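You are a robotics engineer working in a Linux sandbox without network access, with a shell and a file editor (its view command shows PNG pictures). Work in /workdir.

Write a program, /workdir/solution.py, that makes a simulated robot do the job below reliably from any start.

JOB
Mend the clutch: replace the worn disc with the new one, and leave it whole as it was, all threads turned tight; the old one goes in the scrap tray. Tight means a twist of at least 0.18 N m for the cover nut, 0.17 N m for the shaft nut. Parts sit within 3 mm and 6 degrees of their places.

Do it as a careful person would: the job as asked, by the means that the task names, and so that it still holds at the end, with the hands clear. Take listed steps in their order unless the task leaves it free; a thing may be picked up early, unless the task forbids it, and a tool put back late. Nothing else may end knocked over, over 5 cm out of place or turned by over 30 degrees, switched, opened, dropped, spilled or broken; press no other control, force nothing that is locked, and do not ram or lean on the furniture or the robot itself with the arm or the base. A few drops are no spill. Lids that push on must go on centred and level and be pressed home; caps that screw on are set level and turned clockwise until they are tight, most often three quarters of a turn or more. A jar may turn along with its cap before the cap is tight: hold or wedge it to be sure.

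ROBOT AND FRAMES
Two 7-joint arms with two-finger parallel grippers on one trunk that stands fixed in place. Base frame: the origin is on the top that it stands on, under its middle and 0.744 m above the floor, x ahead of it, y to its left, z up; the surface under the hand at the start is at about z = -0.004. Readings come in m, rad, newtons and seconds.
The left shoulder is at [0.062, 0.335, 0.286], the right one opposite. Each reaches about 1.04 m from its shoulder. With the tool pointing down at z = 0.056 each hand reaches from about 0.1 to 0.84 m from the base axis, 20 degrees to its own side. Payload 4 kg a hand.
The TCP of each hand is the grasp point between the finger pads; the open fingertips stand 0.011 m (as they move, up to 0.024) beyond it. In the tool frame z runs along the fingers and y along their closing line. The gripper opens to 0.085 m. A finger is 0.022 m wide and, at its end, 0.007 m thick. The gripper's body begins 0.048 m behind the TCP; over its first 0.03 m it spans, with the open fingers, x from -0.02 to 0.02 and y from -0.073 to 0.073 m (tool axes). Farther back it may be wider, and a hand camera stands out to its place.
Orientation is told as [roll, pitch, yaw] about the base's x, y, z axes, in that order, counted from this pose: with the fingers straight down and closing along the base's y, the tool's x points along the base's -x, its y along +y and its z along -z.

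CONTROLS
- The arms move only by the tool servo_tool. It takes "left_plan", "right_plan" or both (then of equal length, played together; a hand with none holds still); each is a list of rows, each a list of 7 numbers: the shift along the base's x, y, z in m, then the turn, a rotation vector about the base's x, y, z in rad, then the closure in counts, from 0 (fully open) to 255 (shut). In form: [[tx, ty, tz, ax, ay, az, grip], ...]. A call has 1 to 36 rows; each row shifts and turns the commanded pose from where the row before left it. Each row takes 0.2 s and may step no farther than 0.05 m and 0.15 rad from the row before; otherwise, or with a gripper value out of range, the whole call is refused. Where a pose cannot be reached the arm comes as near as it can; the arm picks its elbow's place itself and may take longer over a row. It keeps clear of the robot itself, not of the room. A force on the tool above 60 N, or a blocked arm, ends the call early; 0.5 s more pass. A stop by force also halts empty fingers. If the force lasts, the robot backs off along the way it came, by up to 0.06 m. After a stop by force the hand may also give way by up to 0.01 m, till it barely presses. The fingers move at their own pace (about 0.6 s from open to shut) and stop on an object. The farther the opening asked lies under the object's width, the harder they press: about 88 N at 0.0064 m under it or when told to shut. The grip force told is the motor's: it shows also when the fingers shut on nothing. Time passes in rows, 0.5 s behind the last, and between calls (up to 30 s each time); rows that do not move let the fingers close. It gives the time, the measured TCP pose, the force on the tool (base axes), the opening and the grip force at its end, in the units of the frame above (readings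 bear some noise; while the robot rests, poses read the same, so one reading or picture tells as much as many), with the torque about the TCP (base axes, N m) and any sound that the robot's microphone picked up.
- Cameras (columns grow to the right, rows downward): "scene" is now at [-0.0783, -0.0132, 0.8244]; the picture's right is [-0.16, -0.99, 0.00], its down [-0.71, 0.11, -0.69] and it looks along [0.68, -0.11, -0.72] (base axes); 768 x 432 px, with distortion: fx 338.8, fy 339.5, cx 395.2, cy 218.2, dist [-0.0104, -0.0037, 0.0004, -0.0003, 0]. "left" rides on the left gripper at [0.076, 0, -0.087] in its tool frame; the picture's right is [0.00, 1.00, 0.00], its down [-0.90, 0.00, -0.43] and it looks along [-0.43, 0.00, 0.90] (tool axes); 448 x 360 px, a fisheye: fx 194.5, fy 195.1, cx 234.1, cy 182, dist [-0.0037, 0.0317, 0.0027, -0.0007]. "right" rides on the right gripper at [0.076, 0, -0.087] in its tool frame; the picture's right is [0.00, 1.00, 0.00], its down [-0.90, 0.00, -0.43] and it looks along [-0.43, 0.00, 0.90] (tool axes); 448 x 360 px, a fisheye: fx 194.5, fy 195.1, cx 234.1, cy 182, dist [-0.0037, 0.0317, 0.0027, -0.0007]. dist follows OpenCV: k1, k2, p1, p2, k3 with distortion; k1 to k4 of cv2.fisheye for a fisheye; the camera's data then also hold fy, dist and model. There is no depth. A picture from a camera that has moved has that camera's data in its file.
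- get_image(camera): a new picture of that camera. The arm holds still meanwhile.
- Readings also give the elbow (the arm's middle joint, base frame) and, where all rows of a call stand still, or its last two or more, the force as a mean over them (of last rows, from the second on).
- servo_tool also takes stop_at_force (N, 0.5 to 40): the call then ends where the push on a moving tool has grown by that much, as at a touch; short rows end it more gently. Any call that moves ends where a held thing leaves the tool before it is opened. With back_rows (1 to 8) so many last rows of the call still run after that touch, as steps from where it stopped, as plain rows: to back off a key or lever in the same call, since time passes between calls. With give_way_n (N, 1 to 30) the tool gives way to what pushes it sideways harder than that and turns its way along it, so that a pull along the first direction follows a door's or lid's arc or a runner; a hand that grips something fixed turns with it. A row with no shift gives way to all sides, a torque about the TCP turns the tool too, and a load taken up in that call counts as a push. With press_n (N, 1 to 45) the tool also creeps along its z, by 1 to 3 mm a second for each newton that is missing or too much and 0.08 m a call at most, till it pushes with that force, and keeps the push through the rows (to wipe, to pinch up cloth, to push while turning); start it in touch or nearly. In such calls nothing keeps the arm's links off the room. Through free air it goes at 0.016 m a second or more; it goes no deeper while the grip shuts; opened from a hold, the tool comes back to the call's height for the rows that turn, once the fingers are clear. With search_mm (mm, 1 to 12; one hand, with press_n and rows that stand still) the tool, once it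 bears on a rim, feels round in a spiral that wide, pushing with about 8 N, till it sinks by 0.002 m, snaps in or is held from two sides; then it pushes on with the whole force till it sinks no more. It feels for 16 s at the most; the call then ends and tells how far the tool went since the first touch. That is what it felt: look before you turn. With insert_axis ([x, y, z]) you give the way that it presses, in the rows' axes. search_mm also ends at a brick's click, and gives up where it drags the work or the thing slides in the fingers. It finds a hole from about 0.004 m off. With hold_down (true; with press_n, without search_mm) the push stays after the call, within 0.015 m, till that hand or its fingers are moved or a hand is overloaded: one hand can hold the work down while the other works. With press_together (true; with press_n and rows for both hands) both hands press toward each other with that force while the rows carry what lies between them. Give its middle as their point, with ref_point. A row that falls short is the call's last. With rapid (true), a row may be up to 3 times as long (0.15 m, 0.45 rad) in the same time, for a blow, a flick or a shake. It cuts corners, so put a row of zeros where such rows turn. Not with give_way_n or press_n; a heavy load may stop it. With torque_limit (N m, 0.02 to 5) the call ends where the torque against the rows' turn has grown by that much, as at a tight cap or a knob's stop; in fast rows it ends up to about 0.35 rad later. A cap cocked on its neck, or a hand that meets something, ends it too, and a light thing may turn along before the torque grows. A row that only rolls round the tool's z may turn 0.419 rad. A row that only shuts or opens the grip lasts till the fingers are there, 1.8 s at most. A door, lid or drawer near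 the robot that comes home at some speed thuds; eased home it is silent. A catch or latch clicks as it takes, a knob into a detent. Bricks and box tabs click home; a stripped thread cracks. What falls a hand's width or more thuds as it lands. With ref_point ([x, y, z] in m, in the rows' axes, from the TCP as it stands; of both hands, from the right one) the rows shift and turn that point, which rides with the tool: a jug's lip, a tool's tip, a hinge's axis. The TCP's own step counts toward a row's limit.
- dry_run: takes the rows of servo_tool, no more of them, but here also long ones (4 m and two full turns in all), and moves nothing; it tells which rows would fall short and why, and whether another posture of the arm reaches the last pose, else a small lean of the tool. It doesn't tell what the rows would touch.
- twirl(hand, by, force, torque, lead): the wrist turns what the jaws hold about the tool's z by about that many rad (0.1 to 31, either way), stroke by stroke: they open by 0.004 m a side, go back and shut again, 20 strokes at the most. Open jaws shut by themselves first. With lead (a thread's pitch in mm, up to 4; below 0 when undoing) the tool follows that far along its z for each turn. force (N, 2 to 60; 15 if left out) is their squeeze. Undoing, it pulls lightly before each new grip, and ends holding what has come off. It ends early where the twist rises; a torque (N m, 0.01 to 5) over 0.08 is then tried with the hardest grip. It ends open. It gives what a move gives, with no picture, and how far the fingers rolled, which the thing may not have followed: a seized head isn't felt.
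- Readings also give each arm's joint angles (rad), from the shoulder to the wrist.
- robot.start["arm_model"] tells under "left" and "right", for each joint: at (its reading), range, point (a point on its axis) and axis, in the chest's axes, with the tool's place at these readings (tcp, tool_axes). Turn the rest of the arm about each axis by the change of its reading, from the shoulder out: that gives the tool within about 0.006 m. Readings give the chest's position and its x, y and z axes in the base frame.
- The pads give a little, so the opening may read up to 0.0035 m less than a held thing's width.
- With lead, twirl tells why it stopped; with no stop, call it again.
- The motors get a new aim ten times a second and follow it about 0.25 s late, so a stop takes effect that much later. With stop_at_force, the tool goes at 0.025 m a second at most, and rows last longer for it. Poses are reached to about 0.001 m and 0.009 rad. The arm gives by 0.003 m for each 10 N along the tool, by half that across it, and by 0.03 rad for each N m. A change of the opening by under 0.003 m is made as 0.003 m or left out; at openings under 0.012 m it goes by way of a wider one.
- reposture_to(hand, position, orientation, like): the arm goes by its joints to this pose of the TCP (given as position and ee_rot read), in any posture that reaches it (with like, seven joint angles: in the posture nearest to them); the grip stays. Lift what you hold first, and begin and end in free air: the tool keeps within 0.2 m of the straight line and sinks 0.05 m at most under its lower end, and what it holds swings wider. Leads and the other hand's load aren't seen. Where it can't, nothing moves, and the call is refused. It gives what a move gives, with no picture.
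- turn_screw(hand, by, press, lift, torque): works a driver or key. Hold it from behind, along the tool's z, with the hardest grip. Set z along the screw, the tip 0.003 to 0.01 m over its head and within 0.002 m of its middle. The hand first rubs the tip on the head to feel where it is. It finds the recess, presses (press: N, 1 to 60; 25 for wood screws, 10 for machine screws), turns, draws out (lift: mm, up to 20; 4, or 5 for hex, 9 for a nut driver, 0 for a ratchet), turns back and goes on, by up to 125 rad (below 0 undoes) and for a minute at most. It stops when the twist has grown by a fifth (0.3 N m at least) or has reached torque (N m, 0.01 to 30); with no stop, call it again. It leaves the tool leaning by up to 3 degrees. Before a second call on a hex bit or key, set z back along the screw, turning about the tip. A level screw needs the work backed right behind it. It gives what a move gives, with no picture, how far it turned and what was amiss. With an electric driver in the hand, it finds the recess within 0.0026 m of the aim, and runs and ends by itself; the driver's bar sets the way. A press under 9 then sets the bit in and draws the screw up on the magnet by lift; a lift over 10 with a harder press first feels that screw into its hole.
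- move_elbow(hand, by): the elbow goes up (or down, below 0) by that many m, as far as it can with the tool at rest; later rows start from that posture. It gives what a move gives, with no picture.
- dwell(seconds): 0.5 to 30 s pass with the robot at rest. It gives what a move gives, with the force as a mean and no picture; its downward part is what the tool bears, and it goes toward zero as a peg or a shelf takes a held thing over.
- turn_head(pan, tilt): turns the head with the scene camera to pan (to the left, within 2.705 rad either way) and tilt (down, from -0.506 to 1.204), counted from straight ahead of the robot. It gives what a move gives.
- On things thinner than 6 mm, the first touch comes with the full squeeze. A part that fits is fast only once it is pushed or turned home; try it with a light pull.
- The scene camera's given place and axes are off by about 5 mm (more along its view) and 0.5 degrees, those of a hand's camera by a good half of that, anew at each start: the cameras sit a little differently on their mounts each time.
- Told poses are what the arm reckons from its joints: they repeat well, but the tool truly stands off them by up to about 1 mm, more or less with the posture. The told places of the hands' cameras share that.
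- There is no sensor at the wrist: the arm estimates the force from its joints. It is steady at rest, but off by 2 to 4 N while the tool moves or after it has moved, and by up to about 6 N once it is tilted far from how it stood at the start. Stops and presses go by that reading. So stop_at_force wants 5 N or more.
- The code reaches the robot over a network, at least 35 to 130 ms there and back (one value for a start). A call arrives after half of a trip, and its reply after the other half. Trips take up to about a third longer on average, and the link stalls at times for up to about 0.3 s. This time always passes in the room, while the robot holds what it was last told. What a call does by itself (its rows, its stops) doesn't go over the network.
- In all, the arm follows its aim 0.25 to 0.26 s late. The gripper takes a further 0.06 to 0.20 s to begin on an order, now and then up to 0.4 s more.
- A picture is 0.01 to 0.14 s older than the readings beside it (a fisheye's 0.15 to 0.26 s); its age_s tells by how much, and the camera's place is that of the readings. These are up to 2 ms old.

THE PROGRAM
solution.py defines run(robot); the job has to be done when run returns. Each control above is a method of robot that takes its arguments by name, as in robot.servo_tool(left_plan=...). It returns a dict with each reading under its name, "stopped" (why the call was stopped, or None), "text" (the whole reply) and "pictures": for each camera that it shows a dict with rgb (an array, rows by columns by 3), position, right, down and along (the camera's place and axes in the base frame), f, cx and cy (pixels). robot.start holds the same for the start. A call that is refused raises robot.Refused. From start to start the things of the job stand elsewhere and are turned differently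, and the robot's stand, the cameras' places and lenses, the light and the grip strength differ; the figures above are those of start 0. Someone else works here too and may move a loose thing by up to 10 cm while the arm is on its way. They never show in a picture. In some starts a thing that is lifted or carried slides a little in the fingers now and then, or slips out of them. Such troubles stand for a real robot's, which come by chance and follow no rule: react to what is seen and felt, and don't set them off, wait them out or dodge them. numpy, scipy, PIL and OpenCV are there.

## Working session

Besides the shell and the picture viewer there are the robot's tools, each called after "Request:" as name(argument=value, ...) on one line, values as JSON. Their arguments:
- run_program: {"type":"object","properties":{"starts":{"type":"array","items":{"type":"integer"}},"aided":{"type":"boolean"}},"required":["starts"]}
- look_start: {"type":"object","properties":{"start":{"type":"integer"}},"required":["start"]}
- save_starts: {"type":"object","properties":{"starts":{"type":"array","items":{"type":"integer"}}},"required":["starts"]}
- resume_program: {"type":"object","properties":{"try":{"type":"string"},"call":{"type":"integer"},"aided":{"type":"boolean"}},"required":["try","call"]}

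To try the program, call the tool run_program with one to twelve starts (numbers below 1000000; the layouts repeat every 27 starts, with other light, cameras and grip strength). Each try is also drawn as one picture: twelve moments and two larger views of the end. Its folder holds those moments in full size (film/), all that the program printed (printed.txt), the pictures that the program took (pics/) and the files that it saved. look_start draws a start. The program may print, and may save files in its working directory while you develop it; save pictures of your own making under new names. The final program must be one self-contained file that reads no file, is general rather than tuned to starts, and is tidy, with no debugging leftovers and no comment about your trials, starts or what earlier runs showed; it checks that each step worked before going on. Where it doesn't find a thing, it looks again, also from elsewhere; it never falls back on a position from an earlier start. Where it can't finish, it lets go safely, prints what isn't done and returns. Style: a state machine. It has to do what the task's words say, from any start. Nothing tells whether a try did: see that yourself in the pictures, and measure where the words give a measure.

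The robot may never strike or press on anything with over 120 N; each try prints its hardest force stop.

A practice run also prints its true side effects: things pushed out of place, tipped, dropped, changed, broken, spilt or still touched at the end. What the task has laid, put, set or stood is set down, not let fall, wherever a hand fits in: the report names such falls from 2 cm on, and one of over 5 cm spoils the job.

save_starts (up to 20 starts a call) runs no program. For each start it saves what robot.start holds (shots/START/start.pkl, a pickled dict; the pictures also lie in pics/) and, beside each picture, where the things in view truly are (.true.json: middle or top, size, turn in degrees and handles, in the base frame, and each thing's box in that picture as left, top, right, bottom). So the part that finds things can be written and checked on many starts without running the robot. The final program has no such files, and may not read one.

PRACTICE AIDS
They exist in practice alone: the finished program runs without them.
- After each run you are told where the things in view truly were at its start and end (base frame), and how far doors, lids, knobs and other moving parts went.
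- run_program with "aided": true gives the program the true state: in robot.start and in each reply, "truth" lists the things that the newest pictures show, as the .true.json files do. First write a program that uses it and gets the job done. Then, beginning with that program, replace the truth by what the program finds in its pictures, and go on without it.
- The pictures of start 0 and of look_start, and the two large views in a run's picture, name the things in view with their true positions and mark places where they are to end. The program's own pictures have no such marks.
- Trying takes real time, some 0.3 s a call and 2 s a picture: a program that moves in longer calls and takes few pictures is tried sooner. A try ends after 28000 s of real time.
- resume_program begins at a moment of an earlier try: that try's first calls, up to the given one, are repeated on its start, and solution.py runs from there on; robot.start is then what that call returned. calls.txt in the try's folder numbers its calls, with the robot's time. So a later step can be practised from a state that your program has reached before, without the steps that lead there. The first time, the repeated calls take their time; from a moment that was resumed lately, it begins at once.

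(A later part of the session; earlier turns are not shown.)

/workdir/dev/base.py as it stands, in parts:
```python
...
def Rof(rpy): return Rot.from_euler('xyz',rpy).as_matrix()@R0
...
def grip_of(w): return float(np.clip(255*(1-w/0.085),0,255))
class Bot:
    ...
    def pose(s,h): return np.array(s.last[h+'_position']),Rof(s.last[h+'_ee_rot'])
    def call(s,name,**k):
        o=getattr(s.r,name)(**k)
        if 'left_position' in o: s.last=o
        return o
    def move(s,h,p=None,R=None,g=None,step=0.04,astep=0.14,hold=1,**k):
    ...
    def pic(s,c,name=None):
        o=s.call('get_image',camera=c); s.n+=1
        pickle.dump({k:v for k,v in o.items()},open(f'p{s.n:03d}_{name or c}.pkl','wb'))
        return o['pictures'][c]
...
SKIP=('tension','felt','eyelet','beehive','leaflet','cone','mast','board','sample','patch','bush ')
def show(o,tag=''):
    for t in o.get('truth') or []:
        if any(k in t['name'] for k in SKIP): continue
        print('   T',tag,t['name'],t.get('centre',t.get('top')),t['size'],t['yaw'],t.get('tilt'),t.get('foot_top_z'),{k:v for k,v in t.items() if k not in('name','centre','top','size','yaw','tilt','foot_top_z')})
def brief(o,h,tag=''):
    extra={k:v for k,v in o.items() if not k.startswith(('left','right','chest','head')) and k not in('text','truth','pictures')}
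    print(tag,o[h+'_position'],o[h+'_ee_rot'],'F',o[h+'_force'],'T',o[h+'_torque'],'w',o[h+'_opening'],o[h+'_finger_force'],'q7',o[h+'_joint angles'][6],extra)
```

View /workdir/v/a.png

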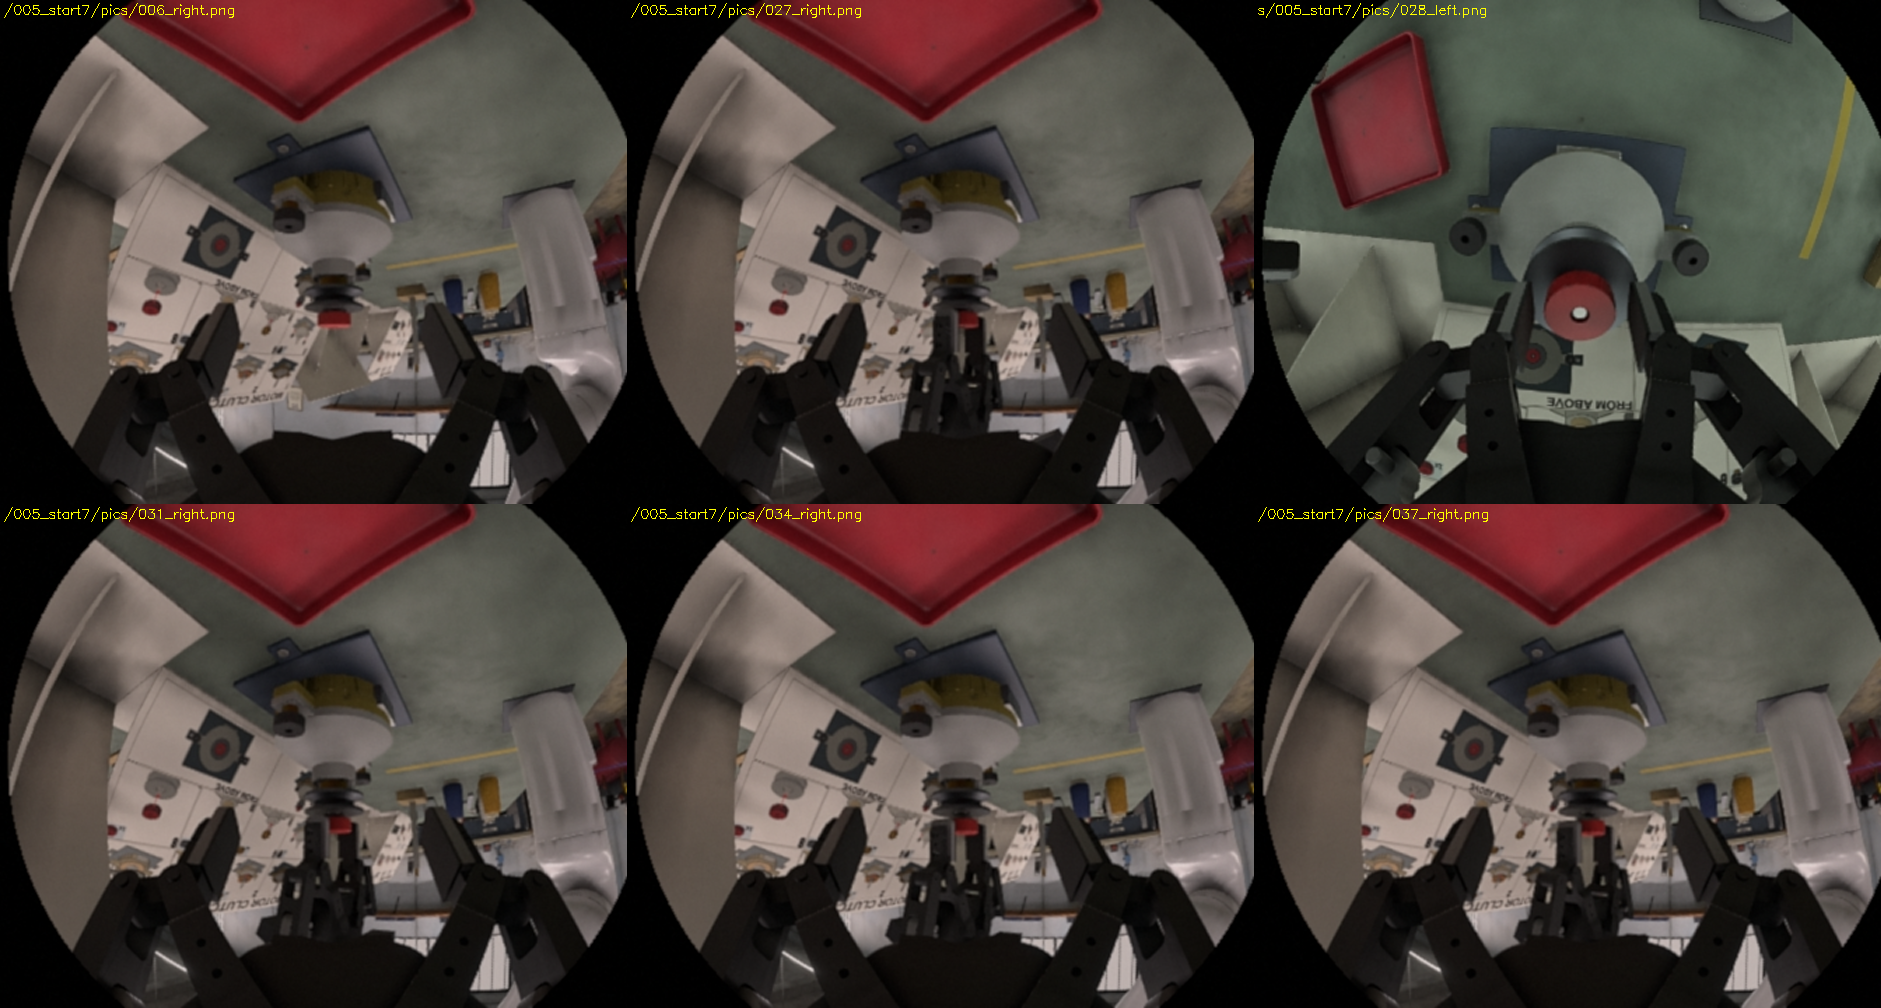

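```bash
cd /workdir; python3 - <<'E'
import re
s=open('dev/base.py').read()
s=s.replace("def show(o,tag=''):\n    for t in o.get('truth') or []:\n        if any(k in t['name'] for k in SKIP): continue","def show(o,tag='',only=''):\n    for t in o.get('truth') or []:\n        if any(k in t['name'] for k in SKIP) or only not in t['name']: continue")
s+='''
def roll(b,h,ang,dz=0,g=None,step=0.4,hold=1,**k):
    if g is not None: b.g[h]=g
    n=int(np.ceil(abs(ang)/step))
    ax=-b.pose(h)[1][:,2]
    return b.call('servo_tool',**{h+'_plan':[list(ax*dz/n)+list(ax*ang/n)+[b.g[h]]]*n+[[0]*6+[b.g[h]]]*hold},**k)
def grip(b,h,w):
    b.g[h]=grip_of(w)
    return b.call('servo_tool',**{h+'_plan':[[0]*6+[b.g[h]]]})
def rel(b,h,d,n=1,hold=1,**k):
    return b.call('servo_tool',**{h+'_plan':[list(np.array(d)/n)+[0,0,0,b.g[h]]]*n+[[0]*6+[b.g[h]]]*hold},**k)
'''
open('dev/base.py','w').write(s)
E
cat > dev/e3.py <<'E'
def run(robot):
    b=Bot(robot); h='left'
    b.last=robot.dwell(seconds=0.5); b.g[h]=120
    z=0.1525
    o=roll(b,h,-1.0); brief(o,h,'back')
    for i in range(12):
        o=b.move(h,[0.303,0.179,z],Rof([0,0,-1.0])); brief(o,h,'at')
        o=grip(b,h,0.027); brief(o,h,'grip')
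        o=roll(b,h,5.7,0.00125*5.7/6.28); brief(o,h,'turn'); z+=0.00125*5.7/6.28
        z0=o[h+'_position'][2]
        o=rel(b,h,[0,0,0.003]); brief(o,h,'pull'); show(o,only='shaft nut')
        if o[h+'_position'][2]-z0>0.0024: break
        o=rel(b,h,[0,0,-0.003]); brief(o,h,'unpull')
        o=grip(b,h,0.042)
        o=roll(b,h,-5.7)
    o=rel(b,h,[0,0,0.02]); brief(o,h,'lift')
    b.pic('right');b.pic('left')
E
cat dev/base.py dev/e3.py > solution.py
```

```text
(no output)
```

Request:
resume_program(try="005_start7", call=23, aided=true)

```text
start 7: the program ran to its end; ended at 164 s after 58 calls; force stops 0; side effects: clutch knob is still touched; picture: runs/006_start7/film.png
truly, at the start (base frame, m): new disc middle [0.059, -0.202, 0.009], turned 127.0 degrees; clutch cover middle [0.303, 0.179, 0.071], turned -96.0 degrees; belt pulley middle [0.303, 0.179, 0.117], turned -96.0 degrees; cover nut middle [0.311, 0.259, 0.065], turned -84.0 degrees; cover nut middle [0.295, 0.1, 0.064], turned -96.0 degrees; shaft nut middle [0.303, 0.179, 0.135], turned -96.0 degrees; scrap tray top [0.201, -0.021, 0.002], turned -80.0 degrees; leaflet middle [0.522, 0.227, 0.137], turned -96.0 degrees; leaflet middle [0.406, -0.203, 0.137], turned 84.0 degrees; scrap tray middle [0.201, -0.021, 0.009], turned -80.0 degrees
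truly, at the end (base frame, m): new disc middle [0.059, -0.202, 0.009], turned 127.0 degrees; clutch cover middle [0.303, 0.179, 0.071], turned -96.0 degrees; spacer collar middle [0.303, 0.179, 0.102], turned -96.0 degrees; belt pulley middle [0.303, 0.179, 0.117], turned -96.0 degrees; cover nut middle [0.311, 0.259, 0.065], turned -84.0 degrees; cover nut middle [0.295, 0.1, 0.064], turned -96.0 degrees; shaft nut middle [0.303, 0.179, 0.167], turned -2.0 degrees; scrap tray top [0.201, -0.021, 0.002], turned -80.0 degrees; scrap tray middle [0.201, -0.021, 0.009], turned -80.0 degrees; leaflet middle [0.522, 0.227, 0.137], turned -96.0 degrees; leaflet middle [0.406, -0.203, 0.137], turned 84.0 degrees
 -0.998] F [1.9, 1.1, -0.9] T [-0.16, 0.22, 0.03] w 0.0425 0.1 q7 2.053 {'stopped': None, 'time_s': 122.1}
grip [0.3025, 0.1791, 0.1588] [0.002, 0.003, -0.998] F [0.5, 0.9, 1.7] T [-0.11, 0.12, 0.07] w 0.0319 36.0 q7 2.053 {'stopped': None, 'time_s': 123.5}
turn [0.303, 0.1792, 0.1596] [0.006, -0.002, -1.581] F [0.4, 0.1, -0.2] T [-0.1, -0.04, -0.01] w 0.0319 35.7 q7 -2.337 {'stopped': None, 'time_s': 128.9}
pull [0.303, 0.1792, 0.1596] [0.005, -0.002, -1.583] F [1.3, -1.4, -9.6] T [-0.1, -0.12, 0.0] w 0.0319 35.2 q7 -2.347 {'stopped': None, 'time_s': 129.9}
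   T  shaft nut [0.303, 0.179, 0.141] [0.032, 0.032, 0.016] 65.0 0 [0.133, 0.149] {}
unpull [0.303, 0.1792, 0.1596] [0.004, -0.002, -1.581] F [-1.0, 0.0, 0.0] T [-0.13, -0.08, -0.03] w 0.0319 36.1 q7 -2.377 {'stopped': None, 'time_s': 130.9}
at [0.3028, 0.1794, 0.1593] [0.002, 0.002, -0.996] F [0.2, -0.9, -1.7] T [0.13, 0.02, 0.02] w 0.0425 0.0 q7 2.039 {'stopped': None, 'time_s': 138.4}
grip [0.3023, 0.1791, 0.1594] [0.0, -0.003, -0.997] F [0.9, -2.5, -0.1] T [-0.13, 0.31, 0.07] w 0.0312 34.6 q7 2.037 {'stopped': None, 'time_s': 139.6}
turn [0.3032, 0.179, 0.1603] [0.002, -0.003, -1.583] F [0.2, -6.1, -0.5] T [0.46, 0.07, -0.19] w 0.0312 34.8 q7 -2.344 {'stopped': None, 'time_s': 145.0}
pull [0.3031, 0.179, 0.1603] [0.002, -0.003, -1.583] F [2.3, -7.6, -7.9] T [0.27, 0.15, -0.14] w 0.0312 34.6 q7 -2.361 {'stopped': None, 'time_s': 146.0}
   T  shaft nut [0.303, 0.179, 0.143] [0.032, 0.032, 0.016] 32.0 0 [0.134, 0.151] {}
unpull [0.3031, 0.179, 0.1603] [0.002, -0.005, -1.583] F [0.8, -5.4, -0.2] T [0.26, 0.14, -0.15] w 0.0312 34.9 q7 -2.377 {'stopped': None, 'time_s': 147.0}
at [0.303, 0.1798, 0.1611] [0.002, 0.0, -1.0] F [-0.7, -1.8, -0.5] T [0.28, -0.11, 0.04] w 0.0425 0.1 q7 2.025 {'stopped': None, 'time_s': 154.9}
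grip [0.3028, 0.1788, 0.161] [0.002, 0.001, -1.0] F [-0.3, -1.7, -1.1] T [0.33, -0.01, 0.03] w 0.0319 40.4 q7 2.023 {'stopped': None, 'time_s': 156.1}
turn [0.3029, 0.1792, 0.1622] [0.002, -0.003, -1.58] F [1.3, 0.5, -0.6] T [-0.01, 0.2, -0.05] w 0.0319 40.1 q7 -2.367 {'stopped': None, 'time_s': 161.5}
pull [0.3031, 0.1789, 0.1654] [0.002, -0.003, -1.58] F [0.7, -0.1, -0.4] T [-0.02, 0.24, -0.15] w 0.0319 40.8 q7 -2.354 {'stopped': None, 'time_s': 162.5}
   T  shaft nut [0.303, 0.179, 0.147] [0.032, 0.032, 0.016] -2.0 0 [0.139, 0.155] {}
lift [0.3029, 0.1789, 0.1852] [0.002, -0.003, -1.58] F [1.2, -0.4, -0.8] T [0.07, 0.25, -0.06] w 0.0319 40.7 q7 -2.32 {'stopped': None, 'time_s': 163.6}
```

```bash
cd /workdir; cat $(ls -d runs/* | tail -1)/printed.txt | cut -c1-200
```

```text
back [0.3025, 0.1787, 0.1523] [-0.003, 0.003, -1.0] F [-0.7, 0.3, -0.1] T [-0.09, 0.01, 0.06] w 0.0455 0.1 q7 2.421 {'stopped': None, 'time_s': 40.5}
at [0.3037, 0.1797, 0.1521] [0.002, -0.004, -1.0] F [0.8, -1.4, 0.0] T [0.18, 0.1, 0.02] w 0.0455 0.0 q7 2.417 {'stopped': None, 'time_s': 41.5}
grip [0.3027, 0.179, 0.1522] [-0.001, -0.002, -1.002] F [-1.1, -0.5, 0.2] T [0.11, 0.24, 0.16] w 0.0317 41.1 q7 2.419 {'stopped': None, 'time_s': 42.5}
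turn [0.3031, 0.179, 0.1537] [0.004, 0.002, -1.58] F [0.9, -0.8, -3.3] T [0.15, 0.08, -0.02] w 0.0317 40.7 q7 -2.264 {'stopped': None, 'time_s': 48.2}
pull [0.3031, 0.179, 0.1537] [0.003, 0.002, -1.583] F [2.3, -1.9, -10.6] T [0.17, 0.1, -0.05] w 0.0317 40.3 q7 -2.288 {'stopped': None, 'time_s': 49.2}
   T  shaft nut [0.303, 0.179, 0.136] [0.032, 0.032, 0.016] -129.0 0 [0.128, 0.144] {}
unpull [0.3031, 0.179, 0.1537] [0.003, 0.002, -1.583] F [1.0, -0.9, -4.2] T [0.17, 0.12, -0.06] w 0.0317 40.3 q7 -2.29 {'stopped': None, 'time_s': 50.3}
at [0.3029, 0.1792, 0.1536] [0.0, -0.004, -1.0] F [1.1, 0.5, 0.0] T [0.12, 0.22, -0.03] w 0.0425 0.1 q7 2.14 {'stopped': None, 'time_s': 57.7}
grip [0.3027, 0.1791, 0.1536] [0.0, -0.004, -1.0] F [0.8, 0.7, 0.6] T [0.03, 0.22, -0.04] w 0.0317 35.0 q7 2.14 {'stopped': None, 'time_s': 59.1}
turn [0.3029, 0.1789, 0.1548] [0.005, 0.002, -1.582] F [1.2, -0.8, -0.3] T [0.16, 0.33, 0.13] w 0.0317 35.3 q7 -2.293 {'stopped': None, 'time_s': 64.5}
pull [0.3029, 0.1789, 0.1548] [0.005, 0.002, -1.582] F [2.9, -2.0, -10.2] T [0.2, 0.34, 0.17] w 0.0317 35.3 q7 -2.293 {'stopped': None, 'time_s': 65.6}
   T  shaft nut [0.303, 0.179, 0.137] [0.032, 0.032, 0.016] -162.0 0 [0.129, 0.145] {}
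unpull [0.3029, 0.1789, 0.1548] [0.005, 0.002, -1.583] F [1.9, -1.1, -3.9] T [0.13, 0.42, 0.13] w 0.0317 35.3 q7 -2.325 {'stopped': None, 'time_s': 66.6}
at [0.3029, 0.1794, 0.1547] [0.005, 0.002, -0.997] F [0.1, -0.3, -0.7] T [0.0, 0.14, -0.06] w 0.0425 0.0 q7 2.11 {'stopped': None, 'time_s': 74.0}
grip [0.3025, 0.179, 0.1548] [0.003, 0.002, -0.997] F [-0.6, 0.0, -0.9] T [-0.12, 0.14, -0.15] w 0.0317 35.1 q7 2.11 {'stopped': None, 'time_s': 75.0}
turn [0.3032, 0.179, 0.1558] [0.004, 0.0, -1.581] F [1.6, -0.4, 0.0] T [0.19, 0.23, 0.14] w 0.0317 35.0 q7 -2.299 {'stopped': None, 'time_s': 80.5}
pull [0.3032, 0.179, 0.1558] [0.004, 0.0, -1.585] F [3.1, -1.4, -9.2] T [0.19, 0.21, 0.15] w 0.0317 35.0 q7 -2.299 {'stopped': None, 'time_s': 81.5}
   T  shaft nut [0.303, 0.179, 0.138] [0.032, 0.032, 0.016] 165.0 0 [0.13, 0.146] {}
unpull [0.3032, 0.179, 0.1558] [0.004, 0.002, -1.585] F [1.4, -0.1, -0.1] T [0.19, 0.34, 0.12] w 0.0317 35.0 q7 -2.335 {'stopped': None, 'time_s': 82.5}
at [0.3033, 0.1789, 0.1563] [0.002, -0.007, -0.996] F [0.7, 0.0, -1.5] T [0.02, 0.34, 0.06] w 0.0425 0.0 q7 2.091 {'stopped': None, 'time_s': 90.1}
grip [0.3027, 0.1792, 0.1552] [0.004, -0.007, -0.996] F [1.7, -0.3, -0.6] T [0.13, 0.33, -0.04] w 0.0317 40.3 q7 2.087 {'stopped': None, 'time_s': 91.3}
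turn [0.3032, 0.1792, 0.1565] [0.002, 0.002, -1.578] F [1.3, -1.1, -2.1] T [0.07, 0.24, 0.07] w 0.0317 39.5 q7 -2.33 {'stopped': None, 'time_s': 96.8}
pull [0.3032, 0.1792, 0.1565] [0.002, 0.002, -1.579] F [3.1, -2.3, -11.7] T [0.08, 0.19, 0.06] w 0.0317 39.4 q7 -2.327 {'stopped': None, 'time_s': 97.8}
   T  shaft nut [0.303, 0.179, 0.139] [0.032, 0.032, 0.016] 131.0 0 [0.131, 0.147] {}
unpull [0.3032, 0.1792, 0.1565] [0.002, 0.002, -1.579] F [1.2, -0.7, -3.2] T [0.03, 0.22, 0.06] w 0.0317 39.8 q7 -2.354 {'stopped': None, 'time_s': 98.8}
at [0.3025, 0.1787, 0.1572] [0.002, 0.0, -1.0] F [1.1, 0.7, 0.8] T [-0.17, 0.33, 0.08] w 0.0425 0.0 q7 2.068 {'stopped': None, 'time_s': 106.2}
grip [0.3026, 0.1787, 0.1572] [0.002, 0.0, -1.0] F [0.9, 0.8, 1.0] T [-0.17, 0.3, 0.11] w 0.0317 40.7 q7 2.068 {'stopped': None, 'time_s': 107.3}
turn [0.3029, 0.1788, 0.1584] [0.007, -0.005, -1.58] F [1.4, -0.5, -0.8] T [0.14, 0.14, -0.06] w 0.0317 40.6 q7 -2.33 {'stopped': None, 'time_s': 112.7}
pull [0.3029, 0.1789, 0.1584] [0.007, -0.005, -1.581] F [3.1, -1.8, -11.4] T [0.12, 0.12, -0.07] w 0.0317 41.3 q7 -2.327 {'stopped': None, 'time_s': 113.7}
   T  shaft nut [0.303, 0.179, 0.14] [0.032, 0.032, 0.016] 98.0 0 [0.132, 0.148] {}
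unpull [0.3029, 0.1788, 0.1584] [0.005, -0.005, -1.581] F [1.3, -0.1, -2.0] T [0.13, 0.21, -0.07] w 0.0317 40.3 q7 -2.368 {'stopped': None, 'time_s': 114.7}
at [0.3027, 0.1792, 0.1587] [0.002, 0.003, -0.998] F [1.9, 1.1, -0.9] T [-0.16, 0.22, 0.03] w 0.0425 0.1 q7 2.053 {'stopped': None, 'time_s': 122.1}
grip [0.3025, 0.1791, 0.1588] [0.002, 0.003, -0.998] F [0.5, 0.9, 1.7] T [-0.11, 0.12, 0.07] w 0.0319 36.0 q7 2.053 {'stopped': None, 'time_s': 123.5}
turn [0.303, 0.1792, 0.1596] [0.006, -0.002, -1.581] F [0.4, 0.1, -0.2] T [-0.1, -0.04, -0.01] w 0.0319 35.7 q7 -2.337 {'stopped': None, 'time_s': 128.9}
pull [0.303, 0.1792, 0.1596] [0.005, -0.002, -1.583] F [1.3, -1.4, -9.6] T [-0.1, -0.12, 0.0] w 0.0319 35.2 q7 -2.347 {'stopped': None, 'time_s': 129.9}
   T  shaft nut [0.303, 0.179, 0.141] [0.032, 0.032, 0.016] 65.0 0 [0.133, 0.149] {}
unpull [0.303, 0.1792, 0.1596] [0.004, -0.002, -1.581] F [-1.0, 0.0, 0.0] T [-0.13, -0.08, -0.03] w 0.0319 36.1 q7 -2.377 {'stopped': None, 'time_s': 130.9}
at [0.3028, 0.1794, 0.1593] [0.002, 0.002, -0.996] F [0.2, -0.9, -1.7] T [0.13, 0.02, 0.02] w 0.0425 0.0 q7 2.039 {'stopped': None, 'time_s': 138.4}
grip [0.3023, 0.1791, 0.1594] [0.0, -0.003, -0.997] F [0.9, -2.5, -0.1] T [-0.13, 0.31, 0.07] w 0.0312 34.6 q7 2.037 {'stopped': None, 'time_s': 139.6}
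turn [0.3032, 0.179, 0.1603] [0.002, -0.003, -1.583] F [0.2, -6.1, -0.5] T [0.46, 0.07, -0.19] w 0.0312 34.8 q7 -2.344 {'stopped': None, 'time_s': 145.0}
pull [0.3031, 0.179, 0.1603] [0.002, -0.003, -1.583] F [2.3, -7.6, -7.9] T [0.27, 0.15, -0.14] w 0.0312 34.6 q7 -2.361 {'stopped': None, 'time_s': 146.0}
   T  shaft nut [0.303, 0.179, 0.143] [0.032, 0.032, 0.016] 32.0 0 [0.134, 0.151] {}
unpull [0.3031, 0.179, 0.1603] [0.002, -0.005, -1.583] F [0.8, -5.4, -0.2] T [0.26, 0.14, -0.15] w 0.0312 34.9 q7 -2.377 {'stopped': None, 'time_s': 147.0}
at [0.303, 0.1798, 0.1611] [0.002, 0.0, -1.0] F [-0.7, -1.8, -0.5] T [0.28, -0.11, 0.04] w 0.0425 0.1 q7 2.025 {'stopped': None, 'time_s': 154.9}
grip [0.3028, 0.1788, 0.161] [0.002, 0.001, -1.0] F [-0.3, -1.7, -1.1] T [0.33, -0.01, 0.03] w 0.0319 40.4 q7 2.023 {'stopped': None, 'time_s': 156.1}
turn [0.3029, 0.1792, 0.1622] [0.002, -0.003, -1.58] F [1.3, 0.5, -0.6] T [-0.01, 0.2, -0.05] w 0.0319 40.1 q7 -2.367 {'stopped': None, 'time_s': 161.5}
pull [0.3031, 0.1789, 0.1654] [0.002, -0.003, -1.58] F [0.7, -0.1, -0.4] T [-0.02, 0.24, -0.15] w 0.0319 40.8 q7 -2.354 {'stopped': None, 'time_s': 162.5}
   T  shaft nut [0.303, 0.179, 0.147] [0.032, 0.032, 0.016] -2.0 0 [0.139, 0.155] {}
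lift [0.3029, 0.1789, 0.1852] [0.002, -0.003, -1.58] F [1.2, -0.4, -0.8] T [0.07, 0.25, -0.06] w 0.0319 40.7 q7 -2.32 {'stopped': None, 'time_s': 163.6}
```

```bash
cd /workdir; cat > dev/base.py <<'E'
import numpy as np, cv2, pickle, builtins
from scipy.spatial.transform import Rotation as Rot
_log=open('log.txt','w')
def print(*a): builtins.print(*a,file=_log,flush=True)
R0=np.diag([-1.,1.,-1.])
def Rof(rpy): return Rot.from_euler('xyz',rpy).as_matrix()@R0
def rpyof(R): return Rot.from_matrix(R@R0).as_euler('xyz')
def grip_of(w): return float(np.clip(255*(1-w/0.085),0,255))
def tip(w): return 0.011+np.sqrt(0.0575**2-(0.037-(0.085-w)/2)**2)-0.044
SKIP=('tension','felt','eyelet','beehive','leaflet','cone','mast','board','sample','patch','bush ')
def show(o,only=''):
    for t in o.get('truth') or []:
        if any(k in t['name'] for k in SKIP) or only not in t['name']: continue
        print('   T',t['name'],t.get('centre',t.get('top')),t['size'],t['yaw'],t.get('tilt'),t.get('foot_top_z'))
def brief(o,h,tag=''):
    extra={k:v for k,v in o.items() if not k.startswith(('left','right','chest','head')) and k not in('text','truth','pictures') and v is not None}
    print(tag,o[h+'_position'],o[h+'_ee_rot'],'F',o[h+'_force'],'T',o[h+'_torque'],'w',o[h+'_opening'],o[h+'_finger_force'],'q7',o[h+'_joint angles'][6],'e',o[h+'_elbow'],*extra.values())
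class Arm:
    def __init__(s,robot,h,g=None):
        s.r=robot; s.h=h; s.last=robot.start if h+'_position' in robot.start else robot.dwell(seconds=0.5); s.sync(); s.n=0
        s.g=grip_of(s.last[h+'_opening']) if g is None else grip_of(g)
    def sync(s): s.p,s.R=s.meas()
    def meas(s): return np.array(s.last[s.h+'_position']),Rof(s.last[s.h+'_ee_rot'])
    def rows(s,rows,tag='',**k):
        while rows:
            o=s.last=s.r.servo_tool(**{s.h+'_plan':rows[:36]},**k)
            for r in rows[:36]:
                s.p=s.p+r[:3]; s.R=Rot.from_rotvec(r[3:6]).as_matrix()@s.R
            rows=rows[36:]
            if o['stopped']: s.sync(); break
        if tag or o['stopped']: brief(o,s.h,tag)
        return o
    def move(s,p=None,R=None,w=None,step=0.04,astep=0.14,hold=0,tag='',**k):
        p=s.p if p is None else np.array(p,float); R=s.R if R is None else R
        if w is not None: s.g=grip_of(w)
        rv=Rot.from_matrix(R@s.R.T).as_rotvec(); d=p-s.p
        n=int(max(1,np.ceil(np.linalg.norm(d)/step),np.ceil(np.linalg.norm(rv)/astep)))
        return s.rows([list(d/n)+list(rv/n)+[s.g]]*n+[[0]*6+[s.g]]*hold,tag,**k)
    def rel(s,d,**k): return s.move(s.p+np.array(d),**k)
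    def up(s,z,**k): return s.move([s.p[0],s.p[1],z],**k)
    def grip(s,w,tag=''):
        s.g=grip_of(w); return s.rows([[0]*6+[s.g]],tag)
    def roll(s,ang,dz=0,step=0.41,tag='',**k):
        n=int(np.ceil(abs(ang)/step)); ax=-s.R[:,2]
        return s.rows([list(ax*dz/n)+list(ax*ang/n)+[s.g]]*n,tag,**k)
    def pic(s,c=None,name=None):
        c=c or s.h
        o=s.r.get_image(camera=c); s.n+=1
        pickle.dump(dict(o,pose=s.last),open(f'p{s.n:03d}_{name or c}.pkl','wb'))
        cv2.imwrite(f'p{s.n:03d}_{name or c}.png',o['pictures'][c]['rgb'][...,::-1])
        return o
E
cat > dev/e4.py <<'E'
def run(robot):
    a=Arm(robot,'left',0.027)
    C=np.array([0.303,0.179])
    def park(xy,zc,w):
        a.up(0.2); a.move([*xy,0.2]); a.up(zc+0.008,tag='above')
        a.up(zc-0.01,step=0.004,stop_at_force=6,tag='touch')
        a.rel([0,0,0],hold=2,tag='rest')
        a.grip(w); a.rel([0,0,0.05],tag='up50'); a.up(0.2)
    a.move([*C,0.2],Rof([0,0,-1.58])); a.move(R=Rof([0,0,0])) if False else a.roll(-4.703)
    a.move([*C,0.2],Rof([0,0,0]),tag='home')
    park([0.19,0.11],0.024,0.045)
    a.move([C[0]+0.02,C[1],0.2],w=0.08); a.pic(); a.move([C[0]+0.06,C[1],0.15]); a.pic();a.up(0.2)
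    a.move([*C,0.2]); a.up(0.110+tip(0.058)); a.grip(0.054,'pulley')
    a.up(0.2,step=0.01,tag='lift'); show(a.pic(name='pulley')); a.pic('right')
    park([0.17,0.2],0.02,0.075)
    a.move([C[0]+0.06,C[1],0.2],w=0.08); a.up(0.15); a.pic(); a.up(0.2)
    a.move([*C,0.2],w=0.045); a.up(0.098+tip(0.028)); a.grip(0.024,'spacer')
    a.up(0.2,step=0.01,tag='lift'); a.pic(name='spacer'); a.pic('right')
    park([0.11,0.12],0.024,0.045)
    for N,P in (([0.3113,0.2585],[0.2,0.3]),([0.2947,0.0995],[0.2,0.38])):
        a.move([*N,0.2],Rof([0,0,-0.1]),w=0.036)
        z=0.064+tip(0.026)
        a.up(z); a.pic(); a.pic('right')
        for i in range(14):
            a.grip(0.021,'grip'); a.roll(3.14,0.000625,tag='turn'); z0=a.meas()[0][2]
            o=a.rel([0,0,0.003],tag='pull'); show(o,'cover nut')
            if a.meas()[0][2]-z0>0.0024: break
            a.rel([0,0,-0.003]); a.grip(0.036); a.roll(-3.14)
        a.up(0.2); a.roll(-3.14); a.pic(name='cnut')
        park(P,0.034,0.04)
    a.move([*C,0.2],Rof([0,0,0]),w=0.06); a.pic(); a.pic('right')
    a.up(0.087+tip(0.036)); a.grip(0.03,'cover')
    a.rel([0,0,0.03],step=0.005,tag='lift'); a.pic('right'); a.up(0.24,step=0.02); a.pic(); show(a.pic('right'))
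E
cat dev/base.py dev/e4.py > solution.py
```

```text
(no output)
```

Request:
resume_program(try="006_start7", call=81, aided=true)

```text
start 7: the program ran to its end; ended at 376 s after 148 calls; force stops 1, the hardest at 74 N; side effects: none; picture: runs/007_start7/film.png
truly, at the start (base frame, m): new disc middle [0.059, -0.202, 0.009], turned 127.0 degrees; clutch cover middle [0.303, 0.179, 0.071], turned -96.0 degrees; belt pulley middle [0.303, 0.179, 0.117], turned -96.0 degrees; cover nut middle [0.311, 0.259, 0.065], turned -84.0 degrees; cover nut middle [0.295, 0.1, 0.064], turned -96.0 degrees; shaft nut middle [0.303, 0.179, 0.135], turned -96.0 degrees; scrap tray top [0.201, -0.021, 0.002], turned -80.0 degrees; leaflet middle [0.522, 0.227, 0.137], turned -96.0 degrees; leaflet middle [0.406, -0.203, 0.137], turned 84.0 degrees; scrap tray middle [0.201, -0.021, 0.009], turned -80.0 degrees
truly, at the end (base frame, m): new disc middle [0.059, -0.202, 0.009], turned 127.0 degrees; clutch cover middle [0.303, 0.179, 0.071], turned -96.0 degrees; spacer collar middle [0.303, 0.179, 0.102], turned -96.0 degrees; belt pulley middle [0.195, 0.198, 0.007], turned -109.0 degrees; cover nut middle [0.204, 0.296, 0.01], turned 100.0 degrees; cover nut middle [0.295, 0.1, 0.064], turned -96.0 degrees; shaft nut middle [0.189, 0.112, 0.006], turned 89.0 degrees; scrap tray top [0.201, -0.021, 0.002], turned -80.0 degrees; scrap tray middle [0.201, -0.021, 0.009], turned -80.0 degrees; leaflet middle [0.406, -0.203, 0.137], turned 84.0 degrees; leaflet middle [0.522, 0.227, 0.137], turned -96.0 degrees
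```

```bash
cd /workdir; tail -3 runs/006_start7/calls.txt
```

```text
79 163.6 s servo_tool
80 163.7 s get_image
81 163.8 s get_image
```

```bash
cd /workdir; cut -c1-260 runs/007_start7/log.txt | grep -v -E "^(grip|turn)" ; ls runs/007_start7/*.png
```

```text
home [0.3034, 0.1796, 0.1998] [0.0, 0.003, 0.002] F [1.1, -0.7, -1.1] T [0.23, 0.08, 0.04] w 0.0319 40.3 q7 1.166 e [0.4291, 0.4609, 0.442] 169.6
above [0.1907, 0.1123, 0.035] [-0.026, 0.005, 0.005] F [2.6, 8.0, 4.7] T [-1.15, 0.29, 0.0] w 0.0319 40.7 q7 2.777 e [0.1529, 0.1502, 0.6549] 178.0
touch [0.1888, 0.1127, 0.0256] [-0.021, 0.007, 0.003] F [2.4, 1.4, 1.5] T [-0.15, 0.36, 0.1] w 0.0319 41.6 q7 2.71 e [0.167, 0.144, 0.6478] stopped in row 4 (left hand): the force on the tool changed by as much as was asked (hand on the other arm); the command
rest [0.1897, 0.1119, 0.0259] [-0.018, 0.007, 0.003] F [0.2, 3.4, 0.1] T [-0.38, 0.08, 0.01] w 0.0319 40.7 q7 2.707 e [0.1649, 0.1431, 0.648] 180.7
up50 [0.1891, 0.1152, 0.0713] [-0.002, 0.014, 0.002] F [1.5, 6.7, -11.1] T [-0.23, 0.29, 0.03] w 0.0444 0.1 q7 2.55 e [0.1098, 0.1829, 0.677] 183.1
 [0.1833, 0.1278, 0.1034] [0.075, 0.039, 0.005] F [0.6, 8.5, -6.8] T [-0.63, 0.16, 0.21] w 0.0449 0.0 q7 2.361 e [0.0869, 0.209, 0.688] stopped in row 3 (right hand): the force on the tool passed its limit at 74 N (the readings are from after the stop) (hand o
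 [0.2759, 0.1561, 0.1589] [0.213, -0.028, -0.101] F [10.0, 6.3, 3.3] T [-0.66, 1.0, 0.5] w 0.0807 0.0 q7 2.402 e [0.096, 0.227, 0.692] stopped in row 5 (right hand): the arm was blocked (hand on the other arm); the commanded pose is now the measured one 186.2 
pulley [0.2976, 0.1769, 0.1284] [0.19, -0.019, -0.096] F [0.2, 0.5, 3.0] T [0.2, 0.1, 0.19] w 0.0601 47.8 q7 2.557 e [0.121, 0.2092, 0.6839] 192.0 2, the hardest at 74 N
lift [0.2974, 0.176, 0.1981] [0.189, -0.019, -0.096] F [0.8, 0.1, 0.3] T [-0.11, 0.25, 0.08] w 0.0601 47.2 q7 2.489 e [0.0918, 0.267, 0.7009] 194.2 2, the hardest at 74 N
   T new disc [0.059, -0.202, 0.009] [0.094, 0.094, 0.022] 127.0 0 [-0.002, 0.02]
   T clutch cover [0.303, 0.179, 0.071] [0.182, 0.124, 0.05] -96.0 0 [0.046, 0.096]
   T spacer collar [0.303, 0.179, 0.102] [0.028, 0.028, 0.012] -96.0 0 [0.096, 0.108]
   T belt pulley [0.302, 0.178, 0.187] [0.058, 0.058, 0.018] -96.0 1 [0.177, 0.196]
   T cover nut [0.311, 0.259, 0.065] [0.026, 0.026, 0.021] -84.0 0 [0.054, 0.075]
   T cover nut [0.295, 0.1, 0.064] [0.026, 0.026, 0.021] -96.0 0 [0.053, 0.074]
   T shaft nut [0.189, 0.112, 0.006] [0.032, 0.032, 0.016] 89.0 0 [-0.002, 0.014]
   T scrap tray [0.201, -0.021, 0.002] [0.13, 0.126] -80.0 None None
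   T scrap tray [0.201, -0.021, 0.009] [0.141, 0.138, 0.021] -80.0 0 [-0.002, 0.02]
 [0.1922, 0.1957, 0.1931] [0.215, 0.0, -0.025] F [3.9, 5.3, 6.0] T [-0.71, 0.18, 0.45] w 0.0601 47.4 q7 2.098 e [0.067, 0.3268, 0.7071] stopped in row 4 (right hand): the arm was blocked (hand on the other arm); the commanded pose is now the measured one 196.9
above [0.1924, 0.1948, 0.0647] [0.216, 0.002, -0.021] F [0.6, -0.3, -1.2] T [0.28, 0.17, 0.07] w 0.0601 47.2 q7 2.22 e [0.122, 0.1711, 0.6707] 198.5 3, the hardest at 74 N
touch [0.1925, 0.1947, 0.0651] [0.216, 0.002, -0.021] F [0.4, -0.1, -1.4] T [0.21, 0.12, 0.09] w 0.0601 47.2 q7 2.22 e [0.1209, 0.171, 0.6708] 199.3 3, the hardest at 74 N
rest [0.1925, 0.1947, 0.0651] [0.216, 0.002, -0.021] F [0.5, -0.3, -1.4] T [0.22, 0.13, 0.09] w 0.0601 47.3 q7 2.22 e [0.1209, 0.171, 0.6708] 200.5 3, the hardest at 74 N
up50 [0.1925, 0.1951, 0.1145] [0.213, 0.0, -0.021] F [1.0, 0.2, -0.6] T [-0.07, 0.25, 0.12] w 0.0752 0.0 q7 2.157 e [0.0929, 0.2391, 0.695] 202.5 3, the hardest at 74 N
spacer [0.3039, 0.1789, 0.1765] [0.216, 0.002, -0.021] F [1.8, 0.8, 0.1] T [-0.17, 0.36, 0.12] w 0.0244 0.2 q7 2.489 e [0.107, 0.234, 0.693] 211.3 3, the hardest at 74 N
lift [0.3038, 0.1784, 0.2554] [0.213, 0.0, -0.023] F [0.5, 0.3, -0.5] T [0.11, 0.14, 0.15] w 0.0244 0.1 q7 2.442 e [0.084, 0.2861, 0.7038] 213.6 3, the hardest at 74 N
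 [0.1182, 0.1302, 0.2516] [0.238, -0.014, 0.017] F [1.2, 2.5, -0.3] T [0.08, 0.22, 0.09] w 0.0244 0.0 q7 1.735 e [0.066, 0.3269, 0.707] stopped in row 6 (right hand): the arm was blocked (hand on the other arm); the commanded pose is now the measured one 216.8
above [0.1234, 0.1267, 0.1742] [0.164, 0.0, 0.033] F [2.1, 1.1, 0.4] T [0.01, 0.41, 0.15] w 0.0244 0.2 q7 1.785 e [0.0711, 0.2889, 0.7038] stopped in row 4 (right hand): the arm was blocked; the commanded pose is now the measured one 218.4 5, the hardest at 74
touch [0.1238, 0.126, 0.1724] [0.166, 0.002, 0.033] F [0.1, 0.2, -0.1] T [0.02, 0.06, 0.1] w 0.0244 0.1 q7 1.785 e [0.072, 0.2861, 0.7039] stopped in row 3 (left hand): the force on the tool changed by as much as was asked (hand on the other arm); the commande
rest [0.1238, 0.1261, 0.1723] [0.167, 0.002, 0.033] F [-0.2, 0.2, -0.3] T [0.0, 0.03, 0.09] w 0.0244 0.0 q7 1.785 e [0.072, 0.2861, 0.7039] 220.8 5, the hardest at 74 N
up50 [0.1234, 0.1262, 0.2215] [0.169, 0.002, 0.028] F [1.7, -0.2, -0.6] T [-0.09, 0.34, 0.09] w 0.0451 0.0 q7 1.778 e [0.0661, 0.3252, 0.7069] 223.2 5, the hardest at 74 N
pull [0.3114, 0.2586, 0.0879] [0.002, -0.004, 3.033] F [1.3, -0.7, -9.3] T [0.22, 0.1, 0.02] w 0.0255 40.5 q7 0.71 e [0.1641, 0.1629, 0.658] 232.7 5, the hardest at 74 N
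   T cover nut [0.311, 0.259, 0.065] [0.026, 0.026, 0.021] 96.0 0 [0.055, 0.076]
   T cover nut [0.295, 0.1, 0.064] [0.026, 0.026, 0.021] -96.0 0 [0.053, 0.074]
pull [0.3114, 0.2586, 0.0882] [0.002, -0.001, 3.037] F [3.4, -6.8, -9.1] T [0.47, 0.22, 0.08] w 0.0255 41.0 q7 0.0 e [0.1851, 0.2789, 0.6851] 242.4 5, the hardest at 74 N
   T cover nut [0.311, 0.259, 0.066] [0.026, 0.026, 0.021] -84.0 0 [0.055, 0.076]
   T cover nut [0.295, 0.1, 0.064] [0.026, 0.026, 0.021] -96.0 0 [0.053, 0.074]
pull [0.3106, 0.2585, 0.0897] [0.002, -0.004, 3.033] F [-0.4, -4.2, -8.9] T [0.01, 0.31, 0.12] w 0.0255 41.3 q7 -0.03 e [0.1841, 0.2841, 0.685] 252.7 5, the hardest at 74 N
   T cover nut [0.311, 0.259, 0.066] [0.026, 0.026, 0.021] 96.0 0 [0.056, 0.077]
   T cover nut [0.295, 0.1, 0.064] [0.026, 0.026, 0.021] -96.0 0 [0.053, 0.074]
pull [0.3107, 0.2584, 0.0903] [0.007, -0.002, 3.037] F [1.4, -0.3, -9.4] T [0.07, 0.14, -0.08] w 0.0255 40.8 q7 -0.047 e [0.1841, 0.289, 0.6861] 262.7 5, the hardest at 74 N
   T cover nut [0.311, 0.259, 0.067] [0.026, 0.026, 0.021] -83.0 0 [0.056, 0.077]
   T cover nut [0.295, 0.1, 0.064] [0.026, 0.026, 0.021] -96.0 0 [0.053, 0.074]
pull [0.3109, 0.2586, 0.091] [0.004, -0.002, 3.032] F [2.8, -3.5, -8.9] T [0.22, 0.4, 0.04] w 0.0255 40.9 q7 0.007 e [0.181, 0.2799, 0.6858] 272.6 5, the hardest at 74 N
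   T cover nut [0.311, 0.259, 0.067] [0.026, 0.026, 0.021] 97.0 0 [0.057, 0.078]
   T cover nut [0.295, 0.1, 0.064] [0.026, 0.026, 0.021] -96.0 0 [0.053, 0.074]
pull [0.3107, 0.2586, 0.0919] [0.005, -0.001, 3.037] F [0.1, -5.1, -10.2] T [0.19, 0.11, -0.08] w 0.0255 40.3 q7 -0.108 e [0.1841, 0.296, 0.687] 282.4 5, the hardest at 74 N
   T cover nut [0.311, 0.259, 0.068] [0.026, 0.026, 0.021] -83.0 0 [0.057, 0.078]
   T cover nut [0.295, 0.1, 0.064] [0.026, 0.026, 0.021] -96.0 0 [0.053, 0.074]
pull [0.3114, 0.2586, 0.0926] [0.007, 0.0, 3.035] F [0.8, -0.6, -9.0] T [-0.04, 0.06, 0.17] w 0.0255 41.4 q7 -0.065 e [0.182, 0.2918, 0.687] 292.0 5, the hardest at 74 N
   T cover nut [0.311, 0.259, 0.068] [0.026, 0.026, 0.021] 97.0 0 [0.058, 0.079]
   T cover nut [0.295, 0.1, 0.064] [0.026, 0.026, 0.021] -96.0 0 [0.053, 0.074]
pull [0.3106, 0.2584, 0.0934] [0.007, 0.0, 3.034] F [2.1, -1.3, -10.8] T [0.11, 0.21, -0.01] w 0.0255 41.2 q7 -0.045 e [0.18, 0.2891, 0.6872] 301.6 5, the hardest at 74 N
   T cover nut [0.311, 0.259, 0.069] [0.026, 0.026, 0.021] -83.0 0 [0.058, 0.079]
   T cover nut [0.295, 0.1, 0.064] [0.026, 0.026, 0.021] -96.0 0 [0.053, 0.074]
pull [0.3107, 0.2583, 0.0939] [0.003, 0.0, 3.035] F [2.2, -0.7, -7.4] T [-0.07, 0.14, -0.01] w 0.0255 41.0 q7 -0.058 e [0.1789, 0.2891, 0.6872] 311.2 5, the hardest at 74 N
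   T cover nut [0.311, 0.259, 0.069] [0.026, 0.026, 0.021] 98.0 0 [0.059, 0.08]
   T cover nut [0.295, 0.1, 0.064] [0.026, 0.026, 0.021] -96.0 0 [0.053, 0.074]
pull [0.3111, 0.2589, 0.0981] [0.005, -0.002, 3.037] F [1.1, -0.6, 0.6] T [0.12, 0.19, -0.12] w 0.0255 40.7 q7 -0.038 e [0.174, 0.2891, 0.689] 321.4 5, the hardest at 74 N
   T cover nut [0.311, 0.259, 0.073] [0.026, 0.026, 0.021] -82.0 0 [0.062, 0.083]
   T cover nut [0.295, 0.1, 0.064] [0.026, 0.026, 0.021] -96.0 0 [0.053, 0.074]
above [0.2039, 0.2988, 0.1762] [0.007, -0.005, -0.103] F [0.5, -0.4, -0.5] T [0.25, 0.08, -0.04] w 0.0255 40.5 q7 2.906 e [-0.0163, 0.379, 0.6968] 334.1 5, the hardest at 74 N
touch [0.2048, 0.2988, 0.1725] [0.007, -0.005, -0.103] F [0.1, 0.3, -0.4] T [-0.03, 0.12, 0.02] w 0.0255 40.9 q7 2.944 e [-0.0129, 0.3681, 0.6979] 335.1 5, the hardest at 74 N
rest [0.2047, 0.2988, 0.1725] [0.007, -0.005, -0.103] F [0.1, 0.2, -0.5] T [-0.01, 0.12, 0.02] w 0.0255 40.3 q7 2.944 e [-0.013, 0.369, 0.6981] 336.3 5, the hardest at 74 N
up50 [0.2042, 0.2987, 0.2224] [0.007, -0.007, -0.103] F [-0.1, -0.4, -0.4] T [0.16, 0.1, 0.1] w 0.0405 0.1 q7 2.923 e [-0.0559, 0.3881, 0.686] 338.4 5, the hardest at 74 N
pull [0.2992, 0.0981, 0.2401] [0.005, -0.002, 3.035] F [0.0, 0.6, -1.0] T [0.01, 0.11, 0.11] w 0.0211 0.1 q7 0.279 e [-0.0082, 0.0509, 0.594] 349.6 5, the hardest at 74 N
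   T cover nut [0.204, 0.296, 0.01] [0.026, 0.026, 0.021] 100.0 59 [-0.008, 0.028]
   T cover nut [0.295, 0.1, 0.064] [0.026, 0.026, 0.021] -96.0 0 [0.053, 0.074]
above [0.205, 0.3789, 0.2486] [0.005, -0.005, -0.103] F [0.8, -2.2, 0.8] T [0.27, 0.12, 0.17] w 0.0211 0.0 q7 3.012 e [-0.084, 0.452, 0.662] 360.1 5, the hardest at 74 N
touch [0.2049, 0.3788, 0.2473] [0.005, -0.005, -0.103] F [1.4, -1.7, 0.3] T [0.16, 0.28, 0.17] w 0.0211 0.0 q7 3.012 e [-0.084, 0.452, 0.662] 361.1 5, the hardest at 74 N
rest [0.2049, 0.3788, 0.2473] [0.005, -0.005, -0.103] F [1.3, -1.6, 0.5] T [0.14, 0.25, 0.17] w 0.0211 0.0 q7 3.012 e [-0.084, 0.452, 0.662] 362.3 5, the hardest at 74 N
up50 [0.2052, 0.3791, 0.2977] [0.005, -0.007, -0.103] F [0.5, -0.2, -1.1] T [0.02, 0.08, 0.1] w 0.0405 0.0 q7 2.868 e [-0.0851, 0.4989, 0.6432] 364.3 5, the hardest at 74 N
cover [0.3085, 0.1784, 0.3342] [0.007, -0.003, -0.007] F [1.8, 0.5, 0.2] T [-0.09, 0.3, 0.02] w 0.0304 0.1 q7 2.564 e [0.0531, 0.351, 0.7061] 371.8 5, the hardest at 74 N
lift [0.3082, 0.1776, 0.3642] [0.007, -0.005, -0.007] F [0.4, -0.9, -0.3] T [0.17, 0.13, -0.09] w 0.0304 0.0 q7 2.557 e [0.0509, 0.3549, 0.7061] 373.6 5, the hardest at 74 N
   T new disc [0.059, -0.202, 0.009] [0.094, 0.094, 0.022] 127.0 0 [-0.002, 0.02]
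   T clutch cover [0.303, 0.179, 0.071] [0.182, 0.124, 0.05] -96.0 0 [0.046, 0.096]
   T spacer collar [0.303, 0.179, 0.102] [0.028, 0.028, 0.012] -96.0 0 [0.096, 0.108]
   T belt pulley [0.195, 0.198, 0.007] [0.058, 0.058, 0.018] -109.0 0 [-0.002, 0.016]
   T cover nut [0.204, 0.296, 0.01] [0.026, 0.026, 0.021] 100.0 59 [-0.008, 0.028]
   T cover nut [0.295, 0.1, 0.064] [0.026, 0.026, 0.021] -96.0 0 [0.053, 0.074]
   T shaft nut [0.189, 0.112, 0.006] [0.032, 0.032, 0.016] 89.0 0 [-0.002, 0.014]
   T scrap tray [0.201, -0.021, 0.002] [0.13, 0.126] -80.0 None None
   T scrap tray [0.201, -0.021, 0.009] [0.141, 0.138, 0.021] -80.0 0 [-0.002, 0.02]
runs/007_start7/film.png
runs/007_start7/p001_left.png
runs/007_start7/p002_left.png
runs/007_start7/p003_pulley.png
runs/007_start7/p004_right.png
runs/007_start7/p005_left.png
runs/007_start7/p006_spacer.png
runs/007_start7/p007_right.png
runs/007_start7/p008_left.png
runs/007_start7/p009_right.png
runs/007_start7/p010_cnut.png
runs/007_start7/p011_left.png
runs/007_start7/p012_right.png
runs/007_start7/p013_cnut.png
runs/007_start7/p014_left.png
runs/007_start7/p015_right.png
runs/007_start7/p016_right.png
runs/007_start7/p017_left.png
runs/007_start7/p018_right.png
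```

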